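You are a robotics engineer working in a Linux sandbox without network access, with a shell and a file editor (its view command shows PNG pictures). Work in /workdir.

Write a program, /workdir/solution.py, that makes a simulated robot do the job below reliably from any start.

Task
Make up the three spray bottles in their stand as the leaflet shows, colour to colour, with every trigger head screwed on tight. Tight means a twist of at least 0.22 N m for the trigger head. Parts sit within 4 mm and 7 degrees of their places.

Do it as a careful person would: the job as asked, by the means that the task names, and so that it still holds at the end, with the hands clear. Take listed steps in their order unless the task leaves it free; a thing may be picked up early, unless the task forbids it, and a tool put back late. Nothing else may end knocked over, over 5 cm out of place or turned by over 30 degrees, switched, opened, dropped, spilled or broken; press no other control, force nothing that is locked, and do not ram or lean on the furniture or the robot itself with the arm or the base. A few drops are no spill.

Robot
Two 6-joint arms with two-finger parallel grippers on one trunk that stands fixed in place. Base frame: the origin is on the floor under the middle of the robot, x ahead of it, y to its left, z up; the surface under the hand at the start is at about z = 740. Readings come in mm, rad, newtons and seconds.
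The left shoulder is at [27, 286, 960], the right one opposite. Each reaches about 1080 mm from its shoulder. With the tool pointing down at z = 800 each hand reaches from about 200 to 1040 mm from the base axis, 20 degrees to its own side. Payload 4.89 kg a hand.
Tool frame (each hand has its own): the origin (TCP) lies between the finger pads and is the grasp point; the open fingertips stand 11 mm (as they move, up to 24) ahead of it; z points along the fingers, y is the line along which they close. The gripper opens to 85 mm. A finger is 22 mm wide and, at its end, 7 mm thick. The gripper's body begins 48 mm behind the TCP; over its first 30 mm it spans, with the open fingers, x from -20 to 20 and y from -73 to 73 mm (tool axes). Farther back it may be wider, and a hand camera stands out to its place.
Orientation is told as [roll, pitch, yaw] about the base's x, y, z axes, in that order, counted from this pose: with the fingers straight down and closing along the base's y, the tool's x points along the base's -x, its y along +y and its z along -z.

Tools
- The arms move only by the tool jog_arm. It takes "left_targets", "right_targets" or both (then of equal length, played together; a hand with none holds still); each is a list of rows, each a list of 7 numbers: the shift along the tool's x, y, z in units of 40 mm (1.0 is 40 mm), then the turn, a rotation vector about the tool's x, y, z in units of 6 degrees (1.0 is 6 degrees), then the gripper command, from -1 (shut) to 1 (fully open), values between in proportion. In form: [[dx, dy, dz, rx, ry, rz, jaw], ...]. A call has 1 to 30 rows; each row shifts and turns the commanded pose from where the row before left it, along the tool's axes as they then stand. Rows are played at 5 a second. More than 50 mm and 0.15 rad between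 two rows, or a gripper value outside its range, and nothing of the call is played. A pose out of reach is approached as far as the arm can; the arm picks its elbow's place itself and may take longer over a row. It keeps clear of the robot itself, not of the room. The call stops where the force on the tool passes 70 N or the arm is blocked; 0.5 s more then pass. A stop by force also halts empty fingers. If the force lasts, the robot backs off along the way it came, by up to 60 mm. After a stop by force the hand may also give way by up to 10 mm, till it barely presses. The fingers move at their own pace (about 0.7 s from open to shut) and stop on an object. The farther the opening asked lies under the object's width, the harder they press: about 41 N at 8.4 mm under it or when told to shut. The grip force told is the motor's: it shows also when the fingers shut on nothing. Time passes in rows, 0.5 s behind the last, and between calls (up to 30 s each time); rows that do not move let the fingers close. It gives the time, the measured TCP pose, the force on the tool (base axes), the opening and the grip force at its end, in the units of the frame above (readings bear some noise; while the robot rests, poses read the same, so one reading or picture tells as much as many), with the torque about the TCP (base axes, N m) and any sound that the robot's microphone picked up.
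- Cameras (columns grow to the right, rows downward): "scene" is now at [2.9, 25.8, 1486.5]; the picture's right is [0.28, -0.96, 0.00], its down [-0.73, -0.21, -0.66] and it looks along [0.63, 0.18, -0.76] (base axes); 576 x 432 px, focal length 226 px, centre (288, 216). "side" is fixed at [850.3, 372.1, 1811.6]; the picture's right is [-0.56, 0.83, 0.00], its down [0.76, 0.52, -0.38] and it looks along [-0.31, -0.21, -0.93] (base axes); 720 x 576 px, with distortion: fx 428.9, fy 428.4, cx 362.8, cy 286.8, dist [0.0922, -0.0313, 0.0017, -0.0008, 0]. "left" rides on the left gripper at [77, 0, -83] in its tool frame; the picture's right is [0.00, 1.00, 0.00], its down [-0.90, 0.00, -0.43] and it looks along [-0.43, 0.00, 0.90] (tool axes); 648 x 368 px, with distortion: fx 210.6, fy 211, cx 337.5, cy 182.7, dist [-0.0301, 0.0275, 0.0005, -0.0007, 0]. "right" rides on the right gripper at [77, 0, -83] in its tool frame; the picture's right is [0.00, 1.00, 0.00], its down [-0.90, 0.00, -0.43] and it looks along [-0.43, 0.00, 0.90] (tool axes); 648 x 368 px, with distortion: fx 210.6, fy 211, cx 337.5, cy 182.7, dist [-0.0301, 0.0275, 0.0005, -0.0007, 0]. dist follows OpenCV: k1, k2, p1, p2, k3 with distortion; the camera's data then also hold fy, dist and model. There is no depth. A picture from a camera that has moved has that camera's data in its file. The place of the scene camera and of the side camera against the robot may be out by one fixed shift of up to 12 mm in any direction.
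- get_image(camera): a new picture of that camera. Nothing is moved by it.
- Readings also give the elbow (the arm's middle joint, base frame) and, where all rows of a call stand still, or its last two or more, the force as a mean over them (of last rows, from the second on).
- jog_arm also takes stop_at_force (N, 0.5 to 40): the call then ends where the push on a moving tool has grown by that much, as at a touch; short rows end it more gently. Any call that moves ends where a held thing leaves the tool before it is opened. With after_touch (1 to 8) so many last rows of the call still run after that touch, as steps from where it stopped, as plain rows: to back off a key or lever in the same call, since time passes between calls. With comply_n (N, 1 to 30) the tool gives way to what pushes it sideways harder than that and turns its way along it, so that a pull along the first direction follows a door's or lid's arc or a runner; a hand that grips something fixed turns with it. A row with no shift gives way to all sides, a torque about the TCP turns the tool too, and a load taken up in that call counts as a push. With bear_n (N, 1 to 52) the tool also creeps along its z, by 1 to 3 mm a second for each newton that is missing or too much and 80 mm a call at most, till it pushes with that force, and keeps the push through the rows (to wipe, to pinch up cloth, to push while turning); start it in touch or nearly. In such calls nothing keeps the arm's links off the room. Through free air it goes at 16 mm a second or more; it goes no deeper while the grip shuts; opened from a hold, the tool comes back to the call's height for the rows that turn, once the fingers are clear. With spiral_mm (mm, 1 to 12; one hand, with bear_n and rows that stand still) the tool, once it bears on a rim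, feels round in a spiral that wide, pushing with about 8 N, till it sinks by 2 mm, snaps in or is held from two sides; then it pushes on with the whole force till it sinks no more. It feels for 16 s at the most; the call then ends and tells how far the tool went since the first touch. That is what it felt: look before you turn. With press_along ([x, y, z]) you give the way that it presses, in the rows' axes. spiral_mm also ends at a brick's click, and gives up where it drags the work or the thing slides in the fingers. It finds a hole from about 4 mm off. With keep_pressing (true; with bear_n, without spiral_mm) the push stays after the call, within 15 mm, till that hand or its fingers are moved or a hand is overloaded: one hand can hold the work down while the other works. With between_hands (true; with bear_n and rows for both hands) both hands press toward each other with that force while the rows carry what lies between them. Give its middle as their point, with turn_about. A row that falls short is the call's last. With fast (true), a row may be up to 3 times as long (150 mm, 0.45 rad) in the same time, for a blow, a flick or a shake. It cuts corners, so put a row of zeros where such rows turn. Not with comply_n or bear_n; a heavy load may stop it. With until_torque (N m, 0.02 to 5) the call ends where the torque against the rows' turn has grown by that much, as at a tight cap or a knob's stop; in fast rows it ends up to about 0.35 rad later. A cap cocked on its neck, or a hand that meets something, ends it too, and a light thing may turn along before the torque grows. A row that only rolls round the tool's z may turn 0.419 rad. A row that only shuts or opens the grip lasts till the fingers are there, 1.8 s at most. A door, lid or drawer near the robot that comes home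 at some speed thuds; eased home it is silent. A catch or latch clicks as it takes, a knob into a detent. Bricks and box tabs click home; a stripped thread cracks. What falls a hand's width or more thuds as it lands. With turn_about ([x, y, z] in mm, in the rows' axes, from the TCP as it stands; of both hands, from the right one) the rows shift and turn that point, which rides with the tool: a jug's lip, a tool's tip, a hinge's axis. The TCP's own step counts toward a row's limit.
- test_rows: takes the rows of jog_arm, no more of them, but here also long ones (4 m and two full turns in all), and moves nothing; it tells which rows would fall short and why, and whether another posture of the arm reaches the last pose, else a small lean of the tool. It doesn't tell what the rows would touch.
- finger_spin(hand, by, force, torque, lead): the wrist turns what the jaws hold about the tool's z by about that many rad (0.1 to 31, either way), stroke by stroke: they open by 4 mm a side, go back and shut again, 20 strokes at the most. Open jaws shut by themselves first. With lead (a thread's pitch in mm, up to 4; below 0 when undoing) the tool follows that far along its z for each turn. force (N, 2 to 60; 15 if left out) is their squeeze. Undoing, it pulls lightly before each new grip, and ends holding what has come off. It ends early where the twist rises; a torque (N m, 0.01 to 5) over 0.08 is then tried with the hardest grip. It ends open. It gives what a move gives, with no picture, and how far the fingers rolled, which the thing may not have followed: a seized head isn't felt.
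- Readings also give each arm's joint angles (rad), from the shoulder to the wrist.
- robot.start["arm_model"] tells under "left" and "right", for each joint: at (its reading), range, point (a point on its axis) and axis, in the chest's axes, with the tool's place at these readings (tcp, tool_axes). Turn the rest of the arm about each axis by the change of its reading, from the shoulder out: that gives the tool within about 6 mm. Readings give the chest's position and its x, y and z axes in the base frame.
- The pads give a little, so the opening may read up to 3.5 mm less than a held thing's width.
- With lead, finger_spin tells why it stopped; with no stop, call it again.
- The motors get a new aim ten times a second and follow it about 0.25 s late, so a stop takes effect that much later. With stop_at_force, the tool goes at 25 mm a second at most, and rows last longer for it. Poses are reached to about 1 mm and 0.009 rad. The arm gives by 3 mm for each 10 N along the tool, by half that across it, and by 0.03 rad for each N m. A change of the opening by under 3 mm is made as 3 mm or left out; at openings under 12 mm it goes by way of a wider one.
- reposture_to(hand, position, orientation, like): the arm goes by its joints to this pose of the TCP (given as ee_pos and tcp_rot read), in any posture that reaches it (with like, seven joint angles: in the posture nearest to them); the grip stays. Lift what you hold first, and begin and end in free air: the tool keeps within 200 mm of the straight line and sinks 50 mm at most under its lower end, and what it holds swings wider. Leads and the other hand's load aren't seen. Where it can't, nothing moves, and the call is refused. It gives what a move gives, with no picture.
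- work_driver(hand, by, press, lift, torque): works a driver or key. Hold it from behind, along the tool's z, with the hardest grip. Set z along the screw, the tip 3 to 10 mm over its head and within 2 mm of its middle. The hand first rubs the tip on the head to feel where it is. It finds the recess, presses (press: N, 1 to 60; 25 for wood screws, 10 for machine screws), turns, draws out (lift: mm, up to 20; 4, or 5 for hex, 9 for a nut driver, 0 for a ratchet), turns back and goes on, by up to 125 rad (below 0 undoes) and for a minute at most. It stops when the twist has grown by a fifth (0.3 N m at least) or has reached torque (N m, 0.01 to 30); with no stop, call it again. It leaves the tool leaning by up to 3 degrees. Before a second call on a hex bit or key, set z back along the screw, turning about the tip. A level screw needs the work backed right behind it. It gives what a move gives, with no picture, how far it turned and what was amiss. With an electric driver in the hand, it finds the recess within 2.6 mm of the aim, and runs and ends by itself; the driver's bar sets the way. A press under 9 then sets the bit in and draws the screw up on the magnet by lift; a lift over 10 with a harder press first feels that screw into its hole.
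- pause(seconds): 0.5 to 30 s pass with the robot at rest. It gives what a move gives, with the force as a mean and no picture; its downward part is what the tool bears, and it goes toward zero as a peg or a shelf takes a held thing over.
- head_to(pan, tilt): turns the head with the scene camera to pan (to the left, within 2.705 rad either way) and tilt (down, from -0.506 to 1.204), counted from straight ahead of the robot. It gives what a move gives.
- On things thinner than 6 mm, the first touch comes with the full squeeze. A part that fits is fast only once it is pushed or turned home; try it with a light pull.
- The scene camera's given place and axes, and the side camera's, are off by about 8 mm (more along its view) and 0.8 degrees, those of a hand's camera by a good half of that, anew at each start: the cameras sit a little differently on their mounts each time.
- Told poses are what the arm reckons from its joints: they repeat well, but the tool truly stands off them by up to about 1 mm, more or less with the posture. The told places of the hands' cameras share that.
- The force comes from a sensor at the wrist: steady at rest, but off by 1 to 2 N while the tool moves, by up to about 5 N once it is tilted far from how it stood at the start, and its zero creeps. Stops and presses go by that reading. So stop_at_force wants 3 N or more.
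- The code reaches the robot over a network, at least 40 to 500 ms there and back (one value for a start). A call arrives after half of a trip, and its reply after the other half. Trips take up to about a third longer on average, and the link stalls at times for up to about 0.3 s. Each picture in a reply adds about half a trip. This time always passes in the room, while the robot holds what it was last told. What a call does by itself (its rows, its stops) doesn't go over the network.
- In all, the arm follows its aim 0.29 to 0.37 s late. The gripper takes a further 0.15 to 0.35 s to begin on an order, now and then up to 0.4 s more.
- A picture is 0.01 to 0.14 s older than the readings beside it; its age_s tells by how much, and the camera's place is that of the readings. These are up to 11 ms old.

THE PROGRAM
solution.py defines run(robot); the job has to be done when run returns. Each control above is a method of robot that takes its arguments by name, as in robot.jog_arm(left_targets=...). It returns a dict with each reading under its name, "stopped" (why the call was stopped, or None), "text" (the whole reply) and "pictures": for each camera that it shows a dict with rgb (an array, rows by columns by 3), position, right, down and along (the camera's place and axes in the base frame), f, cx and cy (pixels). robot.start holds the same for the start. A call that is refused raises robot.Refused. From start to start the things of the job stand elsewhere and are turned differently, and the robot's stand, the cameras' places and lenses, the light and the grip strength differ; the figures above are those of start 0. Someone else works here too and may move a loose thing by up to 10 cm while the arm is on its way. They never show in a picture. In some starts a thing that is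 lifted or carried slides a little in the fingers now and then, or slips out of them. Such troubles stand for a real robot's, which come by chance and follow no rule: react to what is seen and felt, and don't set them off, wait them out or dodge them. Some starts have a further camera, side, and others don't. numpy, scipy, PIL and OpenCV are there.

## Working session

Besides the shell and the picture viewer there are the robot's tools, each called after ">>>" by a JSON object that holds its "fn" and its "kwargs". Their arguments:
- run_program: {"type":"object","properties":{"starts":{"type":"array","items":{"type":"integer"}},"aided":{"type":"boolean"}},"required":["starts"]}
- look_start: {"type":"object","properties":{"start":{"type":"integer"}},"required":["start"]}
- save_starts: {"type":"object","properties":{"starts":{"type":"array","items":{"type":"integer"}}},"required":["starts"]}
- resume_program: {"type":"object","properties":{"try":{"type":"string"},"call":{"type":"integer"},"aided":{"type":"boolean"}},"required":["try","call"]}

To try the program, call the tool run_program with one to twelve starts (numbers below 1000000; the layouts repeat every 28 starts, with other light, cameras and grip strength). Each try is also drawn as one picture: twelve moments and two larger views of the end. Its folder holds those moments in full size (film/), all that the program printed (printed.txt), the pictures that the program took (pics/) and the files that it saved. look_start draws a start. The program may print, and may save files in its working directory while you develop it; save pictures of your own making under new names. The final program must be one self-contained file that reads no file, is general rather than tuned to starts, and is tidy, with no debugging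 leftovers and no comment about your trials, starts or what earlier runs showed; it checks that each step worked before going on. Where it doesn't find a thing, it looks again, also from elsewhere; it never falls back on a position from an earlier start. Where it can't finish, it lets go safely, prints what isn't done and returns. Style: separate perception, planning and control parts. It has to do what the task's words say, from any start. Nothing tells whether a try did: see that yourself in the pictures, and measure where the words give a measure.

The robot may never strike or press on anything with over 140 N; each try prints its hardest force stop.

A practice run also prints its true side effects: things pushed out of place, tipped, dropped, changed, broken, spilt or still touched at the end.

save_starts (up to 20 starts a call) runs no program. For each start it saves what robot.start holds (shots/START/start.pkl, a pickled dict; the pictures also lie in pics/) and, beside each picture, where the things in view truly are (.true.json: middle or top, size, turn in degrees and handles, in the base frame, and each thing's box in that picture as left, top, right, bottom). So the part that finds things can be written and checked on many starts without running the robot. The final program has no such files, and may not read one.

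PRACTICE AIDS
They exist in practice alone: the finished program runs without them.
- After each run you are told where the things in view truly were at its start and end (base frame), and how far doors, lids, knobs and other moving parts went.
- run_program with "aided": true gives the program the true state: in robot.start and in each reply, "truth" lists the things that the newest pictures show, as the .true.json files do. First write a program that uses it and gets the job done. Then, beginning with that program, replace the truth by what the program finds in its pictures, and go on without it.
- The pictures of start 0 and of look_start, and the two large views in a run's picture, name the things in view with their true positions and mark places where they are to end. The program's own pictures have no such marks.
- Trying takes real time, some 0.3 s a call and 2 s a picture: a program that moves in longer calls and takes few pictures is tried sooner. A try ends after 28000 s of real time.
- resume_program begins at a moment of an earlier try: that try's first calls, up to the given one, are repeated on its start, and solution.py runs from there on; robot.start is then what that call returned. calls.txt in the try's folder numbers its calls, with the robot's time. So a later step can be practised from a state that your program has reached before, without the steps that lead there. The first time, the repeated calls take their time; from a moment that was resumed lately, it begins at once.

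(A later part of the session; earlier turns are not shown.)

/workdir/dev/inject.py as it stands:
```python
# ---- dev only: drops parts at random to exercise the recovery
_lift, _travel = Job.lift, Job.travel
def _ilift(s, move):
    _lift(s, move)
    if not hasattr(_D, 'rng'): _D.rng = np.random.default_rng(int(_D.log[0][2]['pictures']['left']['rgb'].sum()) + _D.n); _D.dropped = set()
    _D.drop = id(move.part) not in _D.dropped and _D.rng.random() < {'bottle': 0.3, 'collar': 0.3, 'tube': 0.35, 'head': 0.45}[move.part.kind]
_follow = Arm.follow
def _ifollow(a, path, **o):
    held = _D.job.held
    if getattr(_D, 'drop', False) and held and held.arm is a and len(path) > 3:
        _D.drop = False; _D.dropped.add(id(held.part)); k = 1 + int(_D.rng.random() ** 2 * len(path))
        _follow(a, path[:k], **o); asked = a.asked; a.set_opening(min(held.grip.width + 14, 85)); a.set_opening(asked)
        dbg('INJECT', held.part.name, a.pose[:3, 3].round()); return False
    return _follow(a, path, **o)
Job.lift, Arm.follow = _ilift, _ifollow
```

```bash
cd /workdir/dev; ls; wc -l p[1-6]*.py; cat build.sh
```

```text
bak
base.py
build.sh
cal.py
ck.py
dr.py
e0.txt
e1.py
e1.txt
ed.py
edit1.py
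edit2.py
edit3.py
edit4.py
edit5.py
ev.py
exp.py
exp_collar.txt
exph.py
inject.py
kin.py
lay.py
lay.txt
lib.py
m.png
m1.png
map.py
mbsc.png
mem.py
mht.png
mont.py
o0.txt
o1.txt
old6.txt
p1_common.py
p2_shapes.py
p3_perception.py
p4_planning.py
p5_control.py
p6_job.py
pl.py
pl0.txt
pl1.txt
q1.py
q2.py
q3.py
rect.py
resume.txt
rp.py
rs.py
sf.py
shp.py
slides.py
sm.py
sm2.py
st.py
t.py
t1.py
t2.py
t3.py
t4.py
t5.py
t6.py
t7.py
t8.py
t9.py
t_held.py
tk.py
wrap.py
    90 p1_common.py
   130 p2_shapes.py
   639 p3_perception.py
   456 p4_planning.py
   128 p5_control.py
   560 p6_job.py
  2003 total
#!/bin/sh
# ./build.sh -> clean solution ; ./build.sh dev -> with recording wrapper ; ./build.sh dev drop -> also random drops
cd /workdir/dev; cat p[0-9]_*.py > ../solution.py; [ "$1" = dev ] && cat wrap.py >> ../solution.py; [ "$2" = drop ] && cat inject.py >> ../solution.py
python -m py_compile ../solution.py && wc -l ../solution.py; rm -rf ../__pycache__
```

```bash
cd /workdir/dev; cat p1_common.py p2_shapes.py
```

```text
"""Makes up three spray bottles in their stand: bottles, collars, dip tubes, trigger heads.

Parts of this file: geometry and part shapes, perception, planning, control, the job.
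Lengths are in mm; a pose is a 4 x 4 matrix in the robot's base frame.
"""
import contextlib
import copy
import dataclasses
import functools
import itertools

import cv2
import numpy as np
from scipy import ndimage
from scipy.optimize import least_squares, linear_sum_assignment
from scipy.spatial import ConvexHull, cKDTree
from scipy.spatial.transform import Rotation

# ======================================================================================
# Geometry
# ======================================================================================

TABLE = 740.0
TABLE_EDGE = 185.0
UP = np.array([0.0, 0.0, 1.0])
DEG = np.pi / 180
PINCH = 16.0


def shift(x=0.0, y=0.0, z=0.0):
    pose = np.eye(4)
    pose[:3, 3] = x, y, z
    return pose


def turn(x=0.0, y=0.0, z=0.0):
    """The pose that turns by this rotation vector, in degrees."""
    pose = np.eye(4)
    pose[:3, :3] = cv2.Rodrigues(np.array([x, y, z], float) * DEG)[0]
    return pose


def inverse(pose):
    return np.linalg.inv(pose)


def apply(pose, points):
    return np.asarray(points, float) @ pose[:3, :3].T + pose[:3, 3]


def unit(vectors):
    return vectors / np.maximum(np.linalg.norm(vectors, axis=-1, keepdims=True), 1e-12)


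def wrap(degrees, period=360.0):
    return (degrees + period / 2) % period - period / 2


def yaw_of(pose):
    return np.arctan2(pose[1, 0] - pose[0, 1], pose[0, 0] + pose[1, 1]) / DEG


def tilt_of(pose):
    return np.arccos(np.clip(pose[2, 2], -1, 1)) / DEG


def rotation_between(a, b):
    """The rotation vector from pose a to pose b, in degrees about the axes of a."""
    return Rotation.from_matrix(a[:3, :3].T @ b[:3, :3]).as_rotvec() / DEG


def gap(a, b):
    """How far apart two poses are, in mm and in degrees."""
    return np.linalg.norm(a[:3, 3] - b[:3, 3]), np.linalg.norm(rotation_between(a, b))


def blend(a, b, share):
    place = a[:3, 3] + share * (b[:3, 3] - a[:3, 3])
    return shift(*(place - a[:3, 3])) @ a @ turn(*(share * rotation_between(a, b)))


def tool_pose(place, yaw=0.0, pitch=0.0, roll=0.0):
    """A pose of the tool; with no angles the fingers point straight down."""
    return shift(*place) @ turn(z=yaw) @ turn(y=pitch) @ turn(x=roll) @ turn(y=180)


def fingertip(opening):
    """How far the fingertips stand ahead of the TCP: they swing on links as they close."""
    return np.sqrt(57.15 ** 2 - (opening / 2 - 5.5) ** 2) - 32.6



# ======================================================================================
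# Shapes of the parts and of the gripper, as sets of convex pieces
# ======================================================================================

COLOURS = ("red", "blue", "green")


def outline(half_x, half_y, corner, z):
    """Points round a rectangle with round corners."""
    angles = (np.arange(32) + 0.5) * np.pi / 16
    flat = np.c_[np.cos(angles), np.sin(angles)]
    return np.c_[np.sign(flat) * [half_x - corner, half_y - corner] + corner * flat, np.full(32, z)]


def lathe(*sections):
    """A round piece from (radius, height) pairs."""
    return np.vstack([outline(radius, radius, radius, z) for radius, z in sections])


def block(xs, ys, zs):
    return np.array(list(itertools.product(xs, ys, zs)), float)


def slab(half_width, *profile):
    """A flat piece from the (y, z) points of its side."""
    return np.array([(x, y, z) for x in (-half_width, half_width) for y, z in profile], float)


class Shape:
    """A rigid thing: convex pieces, each with a colour. Its front looks along its -y.

    A piece without a colour isn't looked for; a "hidden" one only covers what lies behind it.
    """

    def __init__(self, *pieces):
        self.colours = np.array([colour for colour, _ in pieces])
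        self.pieces = [points for _, points in pieces]
        self.vertices = np.vstack(self.pieces)
        self.starts = np.cumsum([0] + [len(points) for points in self.pieces])
        self.middles = np.array([points.mean(0) for points in self.pieces])
        self.middle = (self.vertices.min(0) + self.vertices.max(0)) / 2
        self.radius = np.linalg.norm(self.vertices - self.middle, axis=1).max()

    def planes(self):
        return [np.unique(ConvexHull(points).equations.round(5), axis=0) for points in self.pieces]

    def distances(self, points):
        """How far each point lies outside each piece; below zero inside."""
        return np.stack([(points @ planes[:, :3].T + planes[:, 3]).max(1) for planes in self.planes], 1)

    def lattice(self, step, border=0.0):
        low, high = self.vertices.min(0) - border, self.vertices.max(0) + border
        axes = [np.linspace(a, b, int((b - a) / step) + 2) for a, b in zip(low, high)]
        return np.stack(np.meshgrid(*axes), -1).reshape(-1, 3)

    @functools.cache
    def skin(self, step):
        """Points on the surface, about a step apart."""
        found = []
        for points in self.pieces:
            for a, b, c in points[ConvexHull(points).simplices]:
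                count = int(max(np.linalg.norm([a - b, b - c, c - a], axis=1)) / step * 2) + 1
                u, v = np.triu_indices(count + 1)
                found.append(a + np.outer(u, b - a) / count + np.outer(count - v, c - a) / count)
        found = thinned(np.vstack(found), step)
        return found[self.distances(found).min(1) > -0.5]


def thinned(points, step):
    """One of the points from each cube of this size."""
    return points[np.unique(np.round(points[:, :3] / step), axis=0, return_index=True)[1]]


def bottle_shape(colour):
    body = [outline(28.6, 16.5, 12.5, 0), outline(32.4, 20.9, 12.8, 3.2), outline(32.4, 20.9, 12.8, 93.6),
            outline(28.8, 17.8, 12.2, 108), outline(24.2, 17, 15.3, 118), lathe((16, 128))]
    return Shape((colour, np.vstack(body)), (colour, lathe((16, 128), (13.4, 138))),
                 (colour, lathe((17.4, 138.3), (17.4, 141.3))), (colour, lathe((13.4, 141.3), (13.4, 172))))


def head_shape(colour):
    core = slab(12.3, (-48.7, 66.7), (18.4, 66.7), (32.8, 48.9), (27.9, 40.1), (-16.9, 40.1), (-48.7, 47.4))
    faces = slab(13.8, (-47.2, 65.2), (17.7, 65.2), (31, 48.8), (27, 41.6), (-16.7, 41.6), (-47.2, 48.6))
    trigger = slab(6, (-42, 46), (-32, 43.5), (-38.7, 25.8), (-55.3, 6.6), (-57.5, 8), (-49.7, 27))
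    return Shape((colour, np.vstack([core, faces])), ("white", lathe((17.5, 0), (17.5, 22), (11, 29))),
                 ("white", lathe((11, 29), (11, 40))), ("white", block((-7, 7), (-63.6, -48.7), (49.4, 64.7))),
                 ("white", trigger))


def collar_shape():
    rims = lathe((22, -5.8), (20.5, 5.8), (16, -5.8), (14.5, 5.8))[::2].reshape(4, 16, 3)
    return Shape(*[("yellow", np.vstack(rims[:, [i - 1, i]])) for i in range(16)])


def stand_shape():
    long, short = (slab(length, (inner, 13), (inner + 4.4, 13), (inner + 4.4, 45.4), (inner, 42.5))
                   for length, inner in ((38.2, 23.3), (27.5, 34.0)))
    walls = [apply(shift(x) @ turn(z=yaw), wall) for x in POCKETS
             for wall, yaw in ((long, 0), (short, 90), (long, 180), (short, 270))]
    return Shape(("", block((-165, 165), (-45, 45), (0, 13))), *[("black", wall) for wall in walls])


POCKETS = (-115.0, 0.0, 115.0)
SEAT_HEIGHTS = {"bottle": 13.0, "collar": 146.0, "tube": 13.3, "head": 159.7}
THREAD_PITCH = 3.0
STAND = stand_shape()
COLLAR = collar_shape()
BOTTLES = {colour: bottle_shape(colour) for colour in COLOURS}
HEADS = {colour: head_shape(colour) for colour in COLOURS}
TUBE = Shape(("white", lathe((2.8, 0), (2.8, 143))), ("white", lathe((2.8, 143), (9.5, 151), (9.5, 159.5))),
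             ("white", lathe((13, 159.5), (13, 161.3))), ("white", lathe((4.8, 161.3), (4.8, 174))))
TUBE_TOP = Shape(*[("white", piece) for piece in TUBE.pieces[2:]])
COLLAR_ON_NECK = Shape(*zip(COLLAR.colours, COLLAR.pieces), ("hidden", lathe((13.4, -5), (13.4, 26))))


@functools.cache
def gripper_shape(opening):
    """The fingers, their links and the palm, in the tool's frame."""
    half, tip = opening / 2, fingertip(opening)
    pad = block((-11, 11), (half, half + 7), (tip - 37, tip))
    back = slab(7.5, (half + 7, tip - 2), (half + 13, tip - 6), (half + 14, tip - 45), (half + 2, tip - 45))
    knuckle = slab(13, (half + 1, tip - 38), (half + 15, tip - 36), (half + 31, tip - 46), (half + 31, tip - 54),
                   (half + 1, tip - 50))
    inner = slab(19.5, (half + 1, tip - 42), (half + 10, tip - 38), (half + 14, tip - 48), (19, -88), (7, -82))
    outer = slab(13, (half + 31, tip - 46), (half + 20, tip - 46), (30, -92), (72, -84))
    sides = [piece * (1, side, 1) for piece in (pad, back, knuckle, inner, outer) for side in (1, -1)]
    return Shape(*[("black", piece) for piece in sides + [block((-26, 26), (-30, 30), (-95, -72))]])
```

```bash
cd /workdir/dev; cat p5_control.py p6_job.py | head -c 29000
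```

```text
# ======================================================================================
# Control
# ======================================================================================

class Trouble(Exception):
    """A step didn't work out; it may be taken again."""


class Blocked(Trouble):
    """A hand can't get somewhere."""


class Failure(Exception):
    """The job can't be finished."""


class Arm:
    """One arm with its gripper and camera: it follows poses, and keeps its latest readings."""

    def __init__(self, robot, side):
        self.robot, self.side = robot, side
        self.kinematics = Kinematics(robot.start["arm_model"][side], np.array(robot.start["chest position"]))
        self.camera = Camera(robot.start["pictures"][side])
        self.other = None
        self.asked = 85.0
        self.trail = []
        self.note(robot.start)
        self.idle = self.force, self.torque

    def note(self, reply):
        place, angles, self.opening, self.force, self.torque = (
            np.array(reply[f"{self.side}_{name}"], float) for name in ("ee_pos", "tcp_rot", "opening", "ft_force", "ft_torque"))
        self.pose = tool_pose(place, *angles[::-1] / DEG)
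        self.stopped = reply.get("stopped")

    def view(self):
        picture = self.robot.get_image(camera=self.side)["pictures"][self.side]
        view = View(self.camera, picture, self.pose, float(self.opening))
        self.pose = view.tool
        return view

    def views(self, poses):
        """A picture from each of these poses, which lie close together."""
        views = []
        for pose in poses:
            if not self.is_at(pose, 1.5, 0.5):
                self.follow([pose])
            views.append(self.view())
        return views

    def rows(self, poses):
        """The rows that make the steps from each of these poses to the next."""
        return [[*map(float, np.r_[(inverse(a) @ b)[:3, 3] / 40, rotation_between(a, b) / 6]), min(self.asked / 42.5 - 1, 1.0)]
                for a, b in zip(poses, poses[1:])]

    def jog(self, poses, **options):
        self.note(self.robot.jog_arm(**{f"{self.side}_targets": self.rows(poses)}, **options))

    def can_follow(self, path):
        """Whether the robot finds this path in reach and clear of itself."""
        poses = [path[k] for k in np.unique(np.linspace(0, len(path) - 1, 30).round().astype(int))]
        try:
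            return "fall short" not in self.robot.test_rows(**{f"{self.side}_targets": self.rows([self.pose, *poses])})["text"]
        except self.robot.Refused:
            return True

    def follow(self, path, **options):
        """Goes through these poses on straight lines. Tells whether it has arrived."""
        poses = []
        for a, b in zip([self.pose, *path], path):
            count = int(max(np.divide(gap(a, b), (46, 8)))) + 1
            poses += [blend(a, b, (k + 1) / count) for k in range(count)]
        for first in range(0, len(poses), 30):
            batch = poses[first:first + 30]
            self.trail.append(self.pose)
            self.jog([self.pose, *batch], **options)
            self.trail += [] if self.stopped else batch[:-1]
            if not self.stopped and not self.is_at(batch[-1], 3, 1.5) and self.is_at(batch[-1], 40, 8):
                self.jog([self.pose, batch[-1]], **options)
            if self.stopped or not self.is_at(batch[-1], 5, 2):
                return False
        return True

    @contextlib.contextmanager
    def excursion(self):
        """Afterwards the hand goes back by the way it came."""
        self.trail = []
        yield
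        if not self.follow(self.trail[::-1]):
            raise Blocked("no way back")

    def is_at(self, pose, millimetres, degrees):
        return all(np.less(gap(self.pose, pose), (millimetres, degrees)))

    def feel_to(self, goal, force=5.0):
        """Goes straight to a goal, slowly at first and at last, till it touches something. Gives the way left."""
        start, length = self.pose, max(gap(self.pose, goal)[0], 0.1)
        stations = np.linspace(0, length, int(length / 2.3) + 2)[1:]
        stations = stations[(stations < 30) | (stations > length - 22)]
        self.follow([blend(start, goal, station / length) for station in stations], stop_at_force=force)
        return gap(self.pose, goal)[0]

    def rise(self, height):
        return self.follow([shift(z=height) @ self.pose])

    def set_opening(self, width):
        if width != self.asked:
            self.asked, self.idle = width, (self.force, self.torque)
            self.jog([self.pose, self.pose])

    @property
    def load(self):
        """The force from what the fingers have shut on."""
        return self.force - self.idle[0]

    @property
    def twisting(self):
        """The clockwise torque on what the fingers have shut on."""
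        return self.torque[2] - self.idle[1][2]

    @property
    def gripping(self):
        return self.opening > self.asked + 2.5

    def holds(self, grip):
        return self.gripping and abs(self.opening - grip.width) < 5


# ======================================================================================
# The job
# ======================================================================================

SURVEY = {
    "right": [(470, -330, 1080, 0, 15, 0), (580, -200, 1090, -80, 10, 0), (720, -300, 1070, 0, 5, -10),
              (720, -60, 1070, 20, 0, 0), (560, -120, 1090, 80, 10, 0), (460, -30, 1080, 10, 15, 10),
              (540, -330, 1080, 80, 0, -10)],
    "left": [(470, 720, 1080, 10, 15, 0), (580, 660, 1090, 80, 10, 0), (700, 720, 1080, 0, 5, 10),
             (600, 560, 1080, -80, 10, 10), (740, 470, 1070, 15, 0, 0), (700, 200, 1070, 0, 5, -10),
             (560, 260, 1090, -80, 10, 0), (470, 150, 1080, 0, 15, 0), (540, 380, 1080, 80, 5, -10),
             (470, 440, 1070, 0, 15, 0)]}
SIGHTS = np.array([(0, 0, 1), (-1, 1, 2), (-1, -1, 2), (1, 1, 2), (1, -1, 2)])
DROPS_IN_FROM = {"bottle": 15, "collar": 24, "tube": 10, "head": 7}
PROBING_STEP = {"bottle": 6, "collar": 4, "tube": 7, "head": 3}
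SLIDING_ROOM = {"bottle": 20, "collar": 6, "tube": 0, "head": 28}
THREAD_ANGLE = 740.0
TIGHTENING_TORQUE = 0.36
JAMMING_TORQUE = 0.25
POCKET_PLAY = 6.0


class Job:
    """The steps of the leaflet, each checked and, where it went wrong, taken again."""

    def __init__(self, robot):
        self.arms = {side: Arm(robot, side) for side in PARKING}
        for arm, other in itertools.permutations(self.arms.values()):
            arm.other = other
        self.scene = Scene()
        self.planner = Planner(self.scene, list(self.arms.values()))
        self.working = None
        self.held = None
        self.pockets = {}

    def do(self):
        scene = self.scene
        self.survey()
        self.read_stand()
        for parts in (scene.bottles.values(), scene.collars, scene.tubes, scene.heads.values()):
            self.fit_all(list(parts))

    # ---- getting about

    def use(self, arm):
        """Makes way for this arm: the other one goes to its parking place, unless it holds something."""
        if self.working not in (None, arm) and not self.working.gripping:
            self.travel(self.working, PARKING[self.working.side])
        self.working = arm

    def held_by(self, arm):
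        return self.held if self.held and self.held.arm is arm else None

    def travel(self, arm, goal, onward=()):
        """Takes a hand, and what it holds, to a pose; only if it could also go on along the onward poses."""
        self.use(arm)
        held = self.held_by(arm)
        spheres = held.spheres if held else hand_spheres(round(float(arm.opening)))
        routes = self.planner.routes(arm, arm.pose, goal, spheres, held and held.part)
        path = next((path for path in routes if arm.can_follow([*path, *onward])), None)
        if path is None:
            self.planner.shun(goal)
            raise Blocked("no way there")
        arrived = arm.follow(path)
        self.check_hold()
        if not arrived:
            self.planner.shun(goal)
            arm.rise(25)
            raise Blocked("stopped on the way")

    # ---- looking

    def survey(self):
        """Takes pictures of the whole table with both hands' cameras, from above all that stands on it."""
        for arm in self.arms.values():
            arm.rise(max(1110 - arm.pose[2, 3], 1))
        triplets = []
        for side, stations in SURVEY.items():
            arm, taken = self.arms[side], []
            arm.other.follow([PARKING[arm.other.side]])
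            for station in stations:
                taken.append(arm.views(tool_pose(station[:3], *station[3:]) @ TRIPLET))
            arm.camera.calibrate([view for triplet in taken for view in triplet[:2]])
            for view in itertools.chain(*taken):
                view.settle()
            triplets += taken
            self.working = arm
        views = [triplet[0] for triplet in triplets]
        self.scene.take_in(triplets)
        self.scene.find_parts(views)
        self.scene.find_spots(views)

    def look(self, point, distance, arm=None, subject=None, toward=UP):
        """Three pictures of a point, from places next to each other."""
        arms = [arm] if arm else [self.held.arm] if self.held else self.planner.arms
        held = self.held_by(arms[0])
        for _ in range(6):
            found = self.planner.viewpoint(point, distance, arms, held.spheres if held else hand_spheres(85), subject, toward)
            if found is None:
                break
            arm, poses = found
            with contextlib.suppress(Blocked):
                self.travel(arm, poses[0], poses[1:])
                if held:
                    return held.masked(arm.views(poses))
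                arm.set_opening(85)
                return arm.views(poses)
        raise Blocked("no place to look from")

    def find(self, part):
        """Looks for a part that isn't where it was: on the seats near that place, then ever farther from it."""
        scene, near = self.scene, part.last_seen
        with contextlib.suppress(Blocked):
            if self.find_on_seat(part):
                return
        places = sorted(block((330, 560, 790), range(-380, 800, 230), (TABLE,)), key=lambda place: np.linalg.norm(place - near))
        sights = [(np.r_[near[:2], TABLE], side) for side in SIGHTS]
        views = []
        for place, toward in sights + [(place, UP) for place in places]:
            with contextlib.suppress(Blocked):
                triplet = self.look(place, 340, toward=toward)
                scene.take_in([triplet])
                views = triplet + views[::3][:2]
                if scene.seek(part, views, place, part.shape.radius + 180):
                    other_side = unit((part.middle - triplet[0].eye) * (1, 1, 0)) + 3 * UP
                    both = triplet + self.look(part.middle, 240, subject=part, toward=other_side)
                    if scene.seek(part, both, part.middle, part.shape.radius + 40):
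                        return scene.sift_clutter()
            part.pose = None
        raise Failure(f"the {part.name} is nowhere to be seen")

    def find_on_seat(self, part):
        """Whether a part has dropped onto a seat near where it was lost; it may sit there, or be perched on it."""
        for seat in self.seats(part):
            targets = self.targets(part, seat)
            if np.linalg.norm((targets[0, :3, 3] - part.last_seen)[:2]) < 70:
                views = self.look(apply(targets[0], part.shape.vertices[-1] * UP), 240)
                if part.kind != "head" and self.scene.sits(part, targets[0], views):
                    part.pose, part.seat, part.done = targets[0], seat, True
                    return True
                turns = targets if part.kind == "head" else targets[:1]
                part.seat = seat
                for height in (-2, 14, 28):
                    if self.scene.choose(part, views, shift(z=height) @ turns, tries=len(turns)):
                        part.seat = seat if part.kind == "head" else None
                        return True
                part.seat = None
        return False

    def find_stand(self):
        """Looks where the stand is now, with all that sits in it. Tells how far it has moved."""
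        stand = self.scene.stand
        corners = apply(stand.pose, STAND.vertices)
        for toward in SIGHTS[:3]:
            if self.scene.look_closely(stand, self.look(stand.middle, 400, subject=stand, toward=toward)):
                return np.abs(apply(stand.pose, STAND.vertices) - corners).max()
        raise Trouble("the stand can't be made out")

    def read_stand(self):
        """Looks at the stand's long sides till its front and the colour of each pocket are plain."""
        stand, views = self.scene.stand, []
        if stand.pose is None:
            self.find(stand)
        for x, side in itertools.product((0, -90, 90), (-1, 1)):
            with contextlib.suppress(Blocked):
                toward = stand.pose[:3, :3] @ (0, side, 1)
                views += self.look(apply(stand.pose, (x, 28 * side, 30)), 280, subject=stand, toward=toward)
            self.scene.choose(stand, views, [stand.pose])
            front, colours, sureness = read_marks(stand.pose, views)
            if sureness > 3:
                break
        stand.pose, self.pockets = front, dict(zip(colours, POCKETS))

    # ---- choosing what to do

    def seats(self, part):
        """What a part can still go on."""
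        if part.kind in ("stand", "bottle"):
            return [self.scene.stand] * (part.kind == "bottle")
        taken = [other.seat for other in self.scene.parts if other.kind == part.kind and other is not part]
        return [bottle for bottle in self.scene.bottles.values()
                if bottle not in taken and (part.kind != "head" or bottle.colour == part.colour)]

    def targets(self, part, seat):
        """The poses in which a part sits on its seat. For a head, the first is the handiest to start its thread from."""
        x = self.pockets[part.colour] if part.kind == "bottle" else 0
        yaws = np.arange(0, 360, 180 if part.kind == "bottle" else 15)
        if part.kind == "head":
            front = 180 * round(yaw_of(inverse(seat.pose) @ self.scene.stand.pose) / 180)
            yaws = front + THREAD_ANGLE - 2 * POCKET_PLAY + yaws
        return np.array([seat.pose @ shift(x, 0, SEAT_HEIGHTS[part.kind]) @ turn(z=yaw) for yaw in yaws])

    def plan(self, part, seat):
        return self.planner.next_move(part, part.pose, seat, part.pose[None] if part.seat else self.targets(part, seat))

    def plan_surely(self, part, seat):
        """The best move whose end the robot itself finds clear of its body."""
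        for _ in range(6):
            move = self.plan(part, seat)
            if move is None or part.seat:
                return move
            self.use(move.arm)
            placing = move.target @ move.grasp
            routes = self.planner.routes(move.arm, move.arm.pose, shift(z=move.hover) @ placing, move.spheres, part)
            path = next(routes, None)
            if path is None or move.arm.can_follow([*path, placing]):
                return move
            self.planner.shun(placing)
        return None

    def choose_work(self, parts):
        """The part to fit next and its seat, such that the other parts get seats that suit them too."""
        pairs = [(part, seat) for part in parts for seat in self.seats(part)]
        if parts[0].kind in ("bottle", "head"):
            return min(pairs, key=lambda pair: (not pair[0].seat, pair[0].troubles // 2, tilt_of(pair[0].pose) // 30))
        moves = [self.plan(*pair) for pair in pairs]
        costs = np.reshape([move.cost + 3 * (move.arm is not self.working) if move else 1e3 for move in moves], (len(parts), -1))
        rows, columns = linear_sum_assignment(costs)
        first = np.argmin(costs[rows, columns] + [1e3 * (part.troubles // 2) for part in parts])
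        return pairs[rows[first] * costs.shape[1] + columns[first]]

    def fit_all(self, parts):
        """Puts each of three parts of a kind on its seat."""
        part = None
        for _ in range(30):
            for lost in parts:
                if lost.pose is None:
                    self.find(lost)
            left = [part for part in parts if not part.done]
            if not left:
                return
            if part not in left:
                part, seat = self.choose_work(left)
            try:
                self.advance(part, seat)
            except Trouble as trouble:
                print(f"{part.name}: {trouble}; trying again")
                self.let_go()
                part.troubles += 1
                if part.troubles > 9:
                    break
                part = None
        raise Failure(f"the {parts[0].kind}s could not all be fitted")

    def advance(self, part, seat):
        """Looks at a part closely, and takes it one step on: toward its seat, onto it, or down its thread."""
        move = self.plan(part, seat)
        point = (part.pose @ move.grasp)[:3, 3] if move else part.middle
        for _ in range(2):
            views, before = self.look(point, 200, move and move.arm, part), part.middle
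            if not self.scene.look_closely(part, views):
                part.lose(before)
                raise Trouble("it isn't where it was")
            point = part.middle
            if np.linalg.norm(point - before) < 25:
                break
        if part.kind == "head":
            offset = part.pose[:3, 3] - self.targets(part, seat)[0, :3, 3]
            part.seat = seat if np.abs(offset).max() < 9 else None
        move = self.plan_surely(part, seat)
        if move is None:
            self.planner.shun(views[0].tool)
            raise Trouble("no room to take it")
        self.take(move, views)
        if part.seat:
            self.screw_on(move)
        else:
            self.lift(move)
            self.put(move)
            self.release(move)
            if move.seat:
                self.check_seat(move)

    # ---- taking and putting

    def take(self, move, views):
        """Grips a part, after making sure on the way down that it hasn't been moved."""
        arm, part = move.arm, move.part
        grasping = part.pose @ move.grasp
        self.travel(arm, grasping @ shift(z=-STAND_OFF), [grasping, shift(*move.lift[-1]) @ grasping])
        arm.set_opening(move.grip.opening)
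        try:
            for back in (32, 0):
                view = arm.view()
                if not self.scene.still_there(part, view, views):
                    raise Trouble("it has been moved")
                views, grasping = [*views, view], part.pose @ move.grasp
                arm.follow([grasping @ shift(z=(inverse(grasping) @ arm.pose)[2, 3])])
                if arm.feel_to(grasping @ shift(z=-back)) > 4:
                    self.planner.shun(grasping)
                    raise Trouble("the hand met something")
            if arm.stopped:
                arm.follow([arm.pose @ shift(z=-1.5)])
            if part.kind != "tube" and not self.scene.still_there(part, arm.view(), views):
                raise Trouble("it isn't between the fingers")
            arm.set_opening(move.grip.squeeze)
            if not arm.holds(move.grip):
                self.planner.shun(grasping)
                raise Trouble("the grip failed")
        except Trouble:
            arm.set_opening(move.grip.opening)
            arm.follow([grasping @ shift(z=-STAND_OFF)])
            raise
        self.held, move.origin = move, part.pose

    def lift(self, move):
        arm, start = move.arm, move.arm.pose
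        lifted = arm.follow([shift(*step) @ start for step in move.lift], stop_at_force=20)
        self.check_hold()
        if not lifted:
            self.planner.shun(start)
            raise Trouble("it is caught on something")
        move.part.turned = 0.0

    def check_hold(self):
        move = self.held
        if move and not move.arm.holds(move.grip):
            self.held = None
            move.part.lose(apply(move.arm.pose @ inverse(move.grasp), move.part.shape.middle), dropped=True)
            move.arm.set_opening(move.grip.opening)
            move.arm.rise(30)
            raise Trouble("it slipped out of the fingers")

    def approach(self, move):
        """Brings the held part high over its target. Gives views of both."""
        arm, resting = move.arm, move.target @ move.grasp
        high, low = (shift(z=move.hover + room) @ resting for room in (SLIDING_ROOM[move.part.kind], 0))
        for way in [[self.planner.peek(move, high), high]] * (move.seat is not None) + [[high], [low]]:
            with contextlib.suppress(Blocked):
                self.travel(arm, way[0], [*way[1:], resting])
                views = arm.views(way)
                self.check_hold()
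                return views
        raise Blocked("no way there")

    def inspect(self, move):
        """Has the other hand's camera look from the side how the part lies between the fingers."""
        arm, part = move.arm, move.part
        part.pose = arm.pose @ inverse(move.grasp)
        sides = [side * arm.pose[:3, 1] + 0.5 * UP for side in (1, -1)]
        arm.other.set_opening(85)
        with arm.other.excursion(), contextlib.suppress(Blocked):
            views = self.look(part.middle - 20 * UP, 260, arm.other, part, sides)
            views = [view.without(gripper_shape(move.grip.width), arm.pose) for view in views]
            tool = self.scene.frame_shown(move.seat, views) @ arm.pose
            spin = 4 if part.kind == "head" else 0.5
            move.grasp = held_grasp(part, move.grasp, [view.told_in(tool) for view in views], spin=spin)
        self.working = arm

    def aim(self, move, warily):
        """Brings the held part just over its target, going by what the cameras show of both."""
        arm, part, seat = move.arm, move.part, move.seat
        plain = part.kind in ("bottle", "collar")
        for _ in range(3):
            views = self.approach(move)
            if plain:
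                squash = min((arm.opening + 0.2) / move.grip.width, 1) if part.kind == "bottle" else 1
                own_views = [view.told_in(view.tool) for view in views]
                move.grasp = held_grasp(part, move.grasp, own_views, squash, 5 if warily else 0.5)
            if not seat:
                break
            on_seat = inverse(seat.pose) @ move.target
            moved = not self.scene.sight_seat(seat, move.masked(views)) and self.find_stand() > 5
            move.target = seat.pose @ on_seat
            if not moved:
                break
        else:
            raise Trouble("its seat isn't where it was")
        if not arm.is_at(views[-1].tool, 5, 2):
            self.travel(arm, views[-1].tool)
        if seat and (warily or not plain):
            self.inspect(move)
        arrived = arm.follow([shift(z=move.hover) @ move.target @ move.grasp], stop_at_force=10)
        self.check_hold()
        if not arrived:
            raise Trouble("it can't be brought over its place")

    def put(self, move):
        """Lowers the held part till it rests on its target; where it meets a rim, it is tried all round that place."""
        arm, kind = move.arm, move.part.kind
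        slack, beyond = (DROPS_IN_FROM[kind], 3) if move.seat else (11, 15)
        rings = [lathe((radius * PROBING_STEP[kind], 0))[first::5][:6] for radius, first in ((1, 0), (1.75, 2))]
        rounds = [[offset] for offset in rings[0]] if kind == "tube" else rings
        for attempt, offsets in enumerate([[], []] + rounds * (move.seat is not None)):
            self.aim(move, attempt > 0)
            resting_tool = move.target @ move.grasp
            for x, y, _ in offsets if len(offsets) else [np.zeros(3)]:
                if x or y:
                    arm.follow([shift(x, y, move.hover) @ resting_tool])
                arm.feel_to(shift(x, y, -beyond) @ resting_tool)
                self.check_hold()
                if arm.pose[2, 3] < resting_tool[2, 3] + slack:
                    return
                arm.rise(resting_tool[2, 3] + move.hover - arm.pose[2, 3])
        raise Trouble("it doesn't go in")

    def release(self, move):
        """Opens the fingers and draws the hand back. A finger between cap and trigger must touch neither."""
        arm, part = move.arm, move.part
        part.pose, self.held = arm.pose @ inverse(move.grasp), None
        if part.kind == "head" and tilt_of(part.pose) < 20 and tilt_of(arm.pose) < 130:
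            arm.set_opening(move.grip.width + 7)
            arm.feel_to(shift(*-18 * unit(arm.pose[:3, 2] * (1, 1, 0)) - 2 * UP) @ arm.pose)
        else:
            arm.set_opening(move.grip.opening)
        arm.follow([arm.pose @ shift(z=-STAND_OFF)])

    def check_seat(self, move):
        """Makes sure that a part has stayed on its seat."""
        part, scene = move.part, self.scene
        part.pose, top = move.target, apply(move.target, part.shape.vertices[-1] * UP)
        if not (scene.sits(part, move.target, [move.arm.view()]) or scene.sits(part, move.target, self.look(top, 220))):
            part.lose(top, dropped=True)
            raise Trouble("it isn't plainly on its seat")
        part.seat, part.done = move.seat, part.kind != "head"

    def let_go(self):
        """Puts a part that is still in the hand back where it came from, or else gently down where it is."""
        move = self.held
        if move and not move.part.seat:
            move.target, move.seat = move.origin, None
            try:
                self.put(move)
            except Trouble:
                if self.held:
                    underside = apply(move.arm.pose @ inverse(move.grasp), move.part.shape.vertices)[:, 2].min()
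                    move.arm.feel_to(shift(z=TABLE - underside) @ move.arm.pose, 4)
                    self.release(move)
                    move.part.lose(move.part.middle, dropped=True)
        if self.held:
            self.release(move)

    # ---- screwing

    def twist(self, move, angle, step, pitch=THREAD_PITCH, **options):
        """Turns the held head about its neck and along its thread, giving way to its push; below zero is on."""
        arm, head = move.arm, move.part
        before, turned = head.pose, head.turned
        give = np.clip(0.12 * (arm.load - np.clip(arm.load, -1.5, 1.5)), -1, 1)

        def pose(by):
            sunk = np.clip([turned, turned - by], 0, THREAD_ANGLE) * pitch / 360
            return shift(*give + (sunk[0] - sunk[1]) * UP) @ before @ turn(z=by)

        poses = [before, *map(pose, np.linspace(0, angle, int(abs(angle) / step) + 2)[1:])]
        arm.jog(np.array(poses) @ move.grasp, **options)
        by = angle / 2 + wrap(yaw_of(arm.pose @ inverse(move.grasp)) - yaw_of(before) - angle / 2)
        head.pose, head.turned = pose(by), turned - by
        self.check_hold()

    def regrip(self, move, sense):
        """Lets go of a head on its neck, turns the hand back by half a turn and takes the head again."""
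        arm, head = move.arm, move.part
        arm.set_opening(move.grip.opening)
        self.held = None
        arm.follow([shift(z=48) @ head.pose @ turn(z=-sense * angle) @ move.grasp for angle in (0, 90, 180)])
        move.grasp = turn(z=180) @ move.grasp
        if arm.feel_to(head.pose @ move.grasp) > 3:
            arm.rise(STAND_OFF)
            raise Trouble("the hand met something")
        arm.set_opening(move.grip.squeeze)
        self.held = move

    def unscrew(self, move):
        """Turns a head back to the start of its thread, and on till that jams its bottle in the pocket."""
        arm, head, running = move.arm, move.part, True
        while head.turned > -30:
            room = self.planner.twist_room(arm, 1) - 3
            if room < 3:
                self.regrip(move, 1)
            elif head.turned > THREAD_ANGLE - 25:
                self.twist(move, min(room, 30), 2)
            elif running and head.turned > 20:
                self.twist(move, min(room, head.turned - 15, 230), 8, until_torque=JAMMING_TORQUE)
                running = not arm.stopped
            elif arm.twisting > -JAMMING_TORQUE:
                self.twist(move, 1.2, 2)
            else:
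                break
        head.turned = 0.0
        return arm.twisting <= -JAMMING_TORQUE

    def set_on_anew(self, move, angle):
        """Lifts a head off its jammed bottle, turns it by this angle and lowers it onto the thread again."""
        arm, head = move.arm, move.part
        resting = head.pose
        head.pose = shift(z=9) @ resting
        arm.follow([blend(resting, head.pose, share) @ move.grasp for share in (0.2, 0.5, 1)])
        for _ in range(2):
            self.twist(move, angle / 2, 8, pitch=0, until_torque=JAMMING_TORQUE)
        head.pose, head.turned = shift(z=-9) @ head.pose, 0.0
        arm.feel_to(shift(z=-2) @ head.pose @ move.grasp, 4)

    def sta
```

```bash
cd /workdir/dev; cat p5_control.py p6_job.py | tail -c +29001
```

```text
rt_thread(self, move):
        """Brings a head to the start of its thread, turned such that its nozzle will end at the front."""
        head, start = move.part, yaw_of(self.scene.stand.pose) + THREAD_ANGLE - POCKET_PLAY
        for attempt in range(7):
            engaged = self.unscrew(move)
            angle = wrap(start - yaw_of(head.pose))
            if engaged and abs(angle) < 2.5 + attempt / 2:
                return
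            ways = [way - 2 for way in (angle, angle - np.copysign(360, angle), np.copysign(80, angle))
                    if abs(way) < self.planner.twist_room(move.arm, np.sign(way)) - 6]
            if ways:
                self.set_on_anew(move, ways[0])
            else:
                self.twist(move, -3, 2)
                self.regrip(move, np.sign(angle))
        raise Trouble("its thread doesn't bite")

    def tighten(self, move):
        """Runs a head down its thread, then turns it by small steps till the torque at rest is enough."""
        arm, head, running = move.arm, move.part, True
        while arm.twisting < TIGHTENING_TORQUE:
            room, ahead = self.planner.twist_room(arm, -1) - 3, THREAD_ANGLE - 20 - head.turned
            if ahead < -230:
                raise Trouble("it doesn't run down its thread")
            if room < 8:
                self.regrip(move, -1)
            elif running and ahead > 5:
                self.twist(move, -min(room, ahead, 230), 8, until_torque=0.15)
                running = not arm.stopped
            else:
                self.twist(move, -2.5 if arm.twisting < 0.1 else -1, 3)

    def screw_on(self, move):
        """Screws a head on tight and turns its bottle straight. If the nozzle isn't at the front, it is to be done again."""
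        head = move.part
        self.start_thread(move)
        self.tighten(move)
        turned, askew = head.turned, wrap(yaw_of(head.pose) + POCKET_PLAY - yaw_of(self.scene.stand.pose))
        self.twist(move, POCKET_PLAY - np.clip(askew / 2, -3, 3), 1.5, pitch=0)
        head.turned, move.target = turned, head.pose
        self.release(move)
        if turned < THREAD_ANGLE - 120:
            raise Trouble("it has jammed on its thread")
        self.check_seat(move)
        head.rounds += 1
        head.done = abs(askew) < 6 or head.rounds > 2

    # ---- ending

    def finish(self):
        """Lets go of what is held, takes the hands away and tells what isn't done."""
        with contextlib.suppress(Trouble):
            self.let_go()
            self.use(None)
        left = [part.name for part in self.scene.parts[1:] if not part.done]
        print("Not done: " + ", ".join(left) if left else "All three bottles are made up.")


def run(robot):
    job = Job(robot)
    try:
        job.do()
    except (Failure, Trouble, robot.Refused) as problem:
        print("Giving up:", problem)
    job.finish()
```

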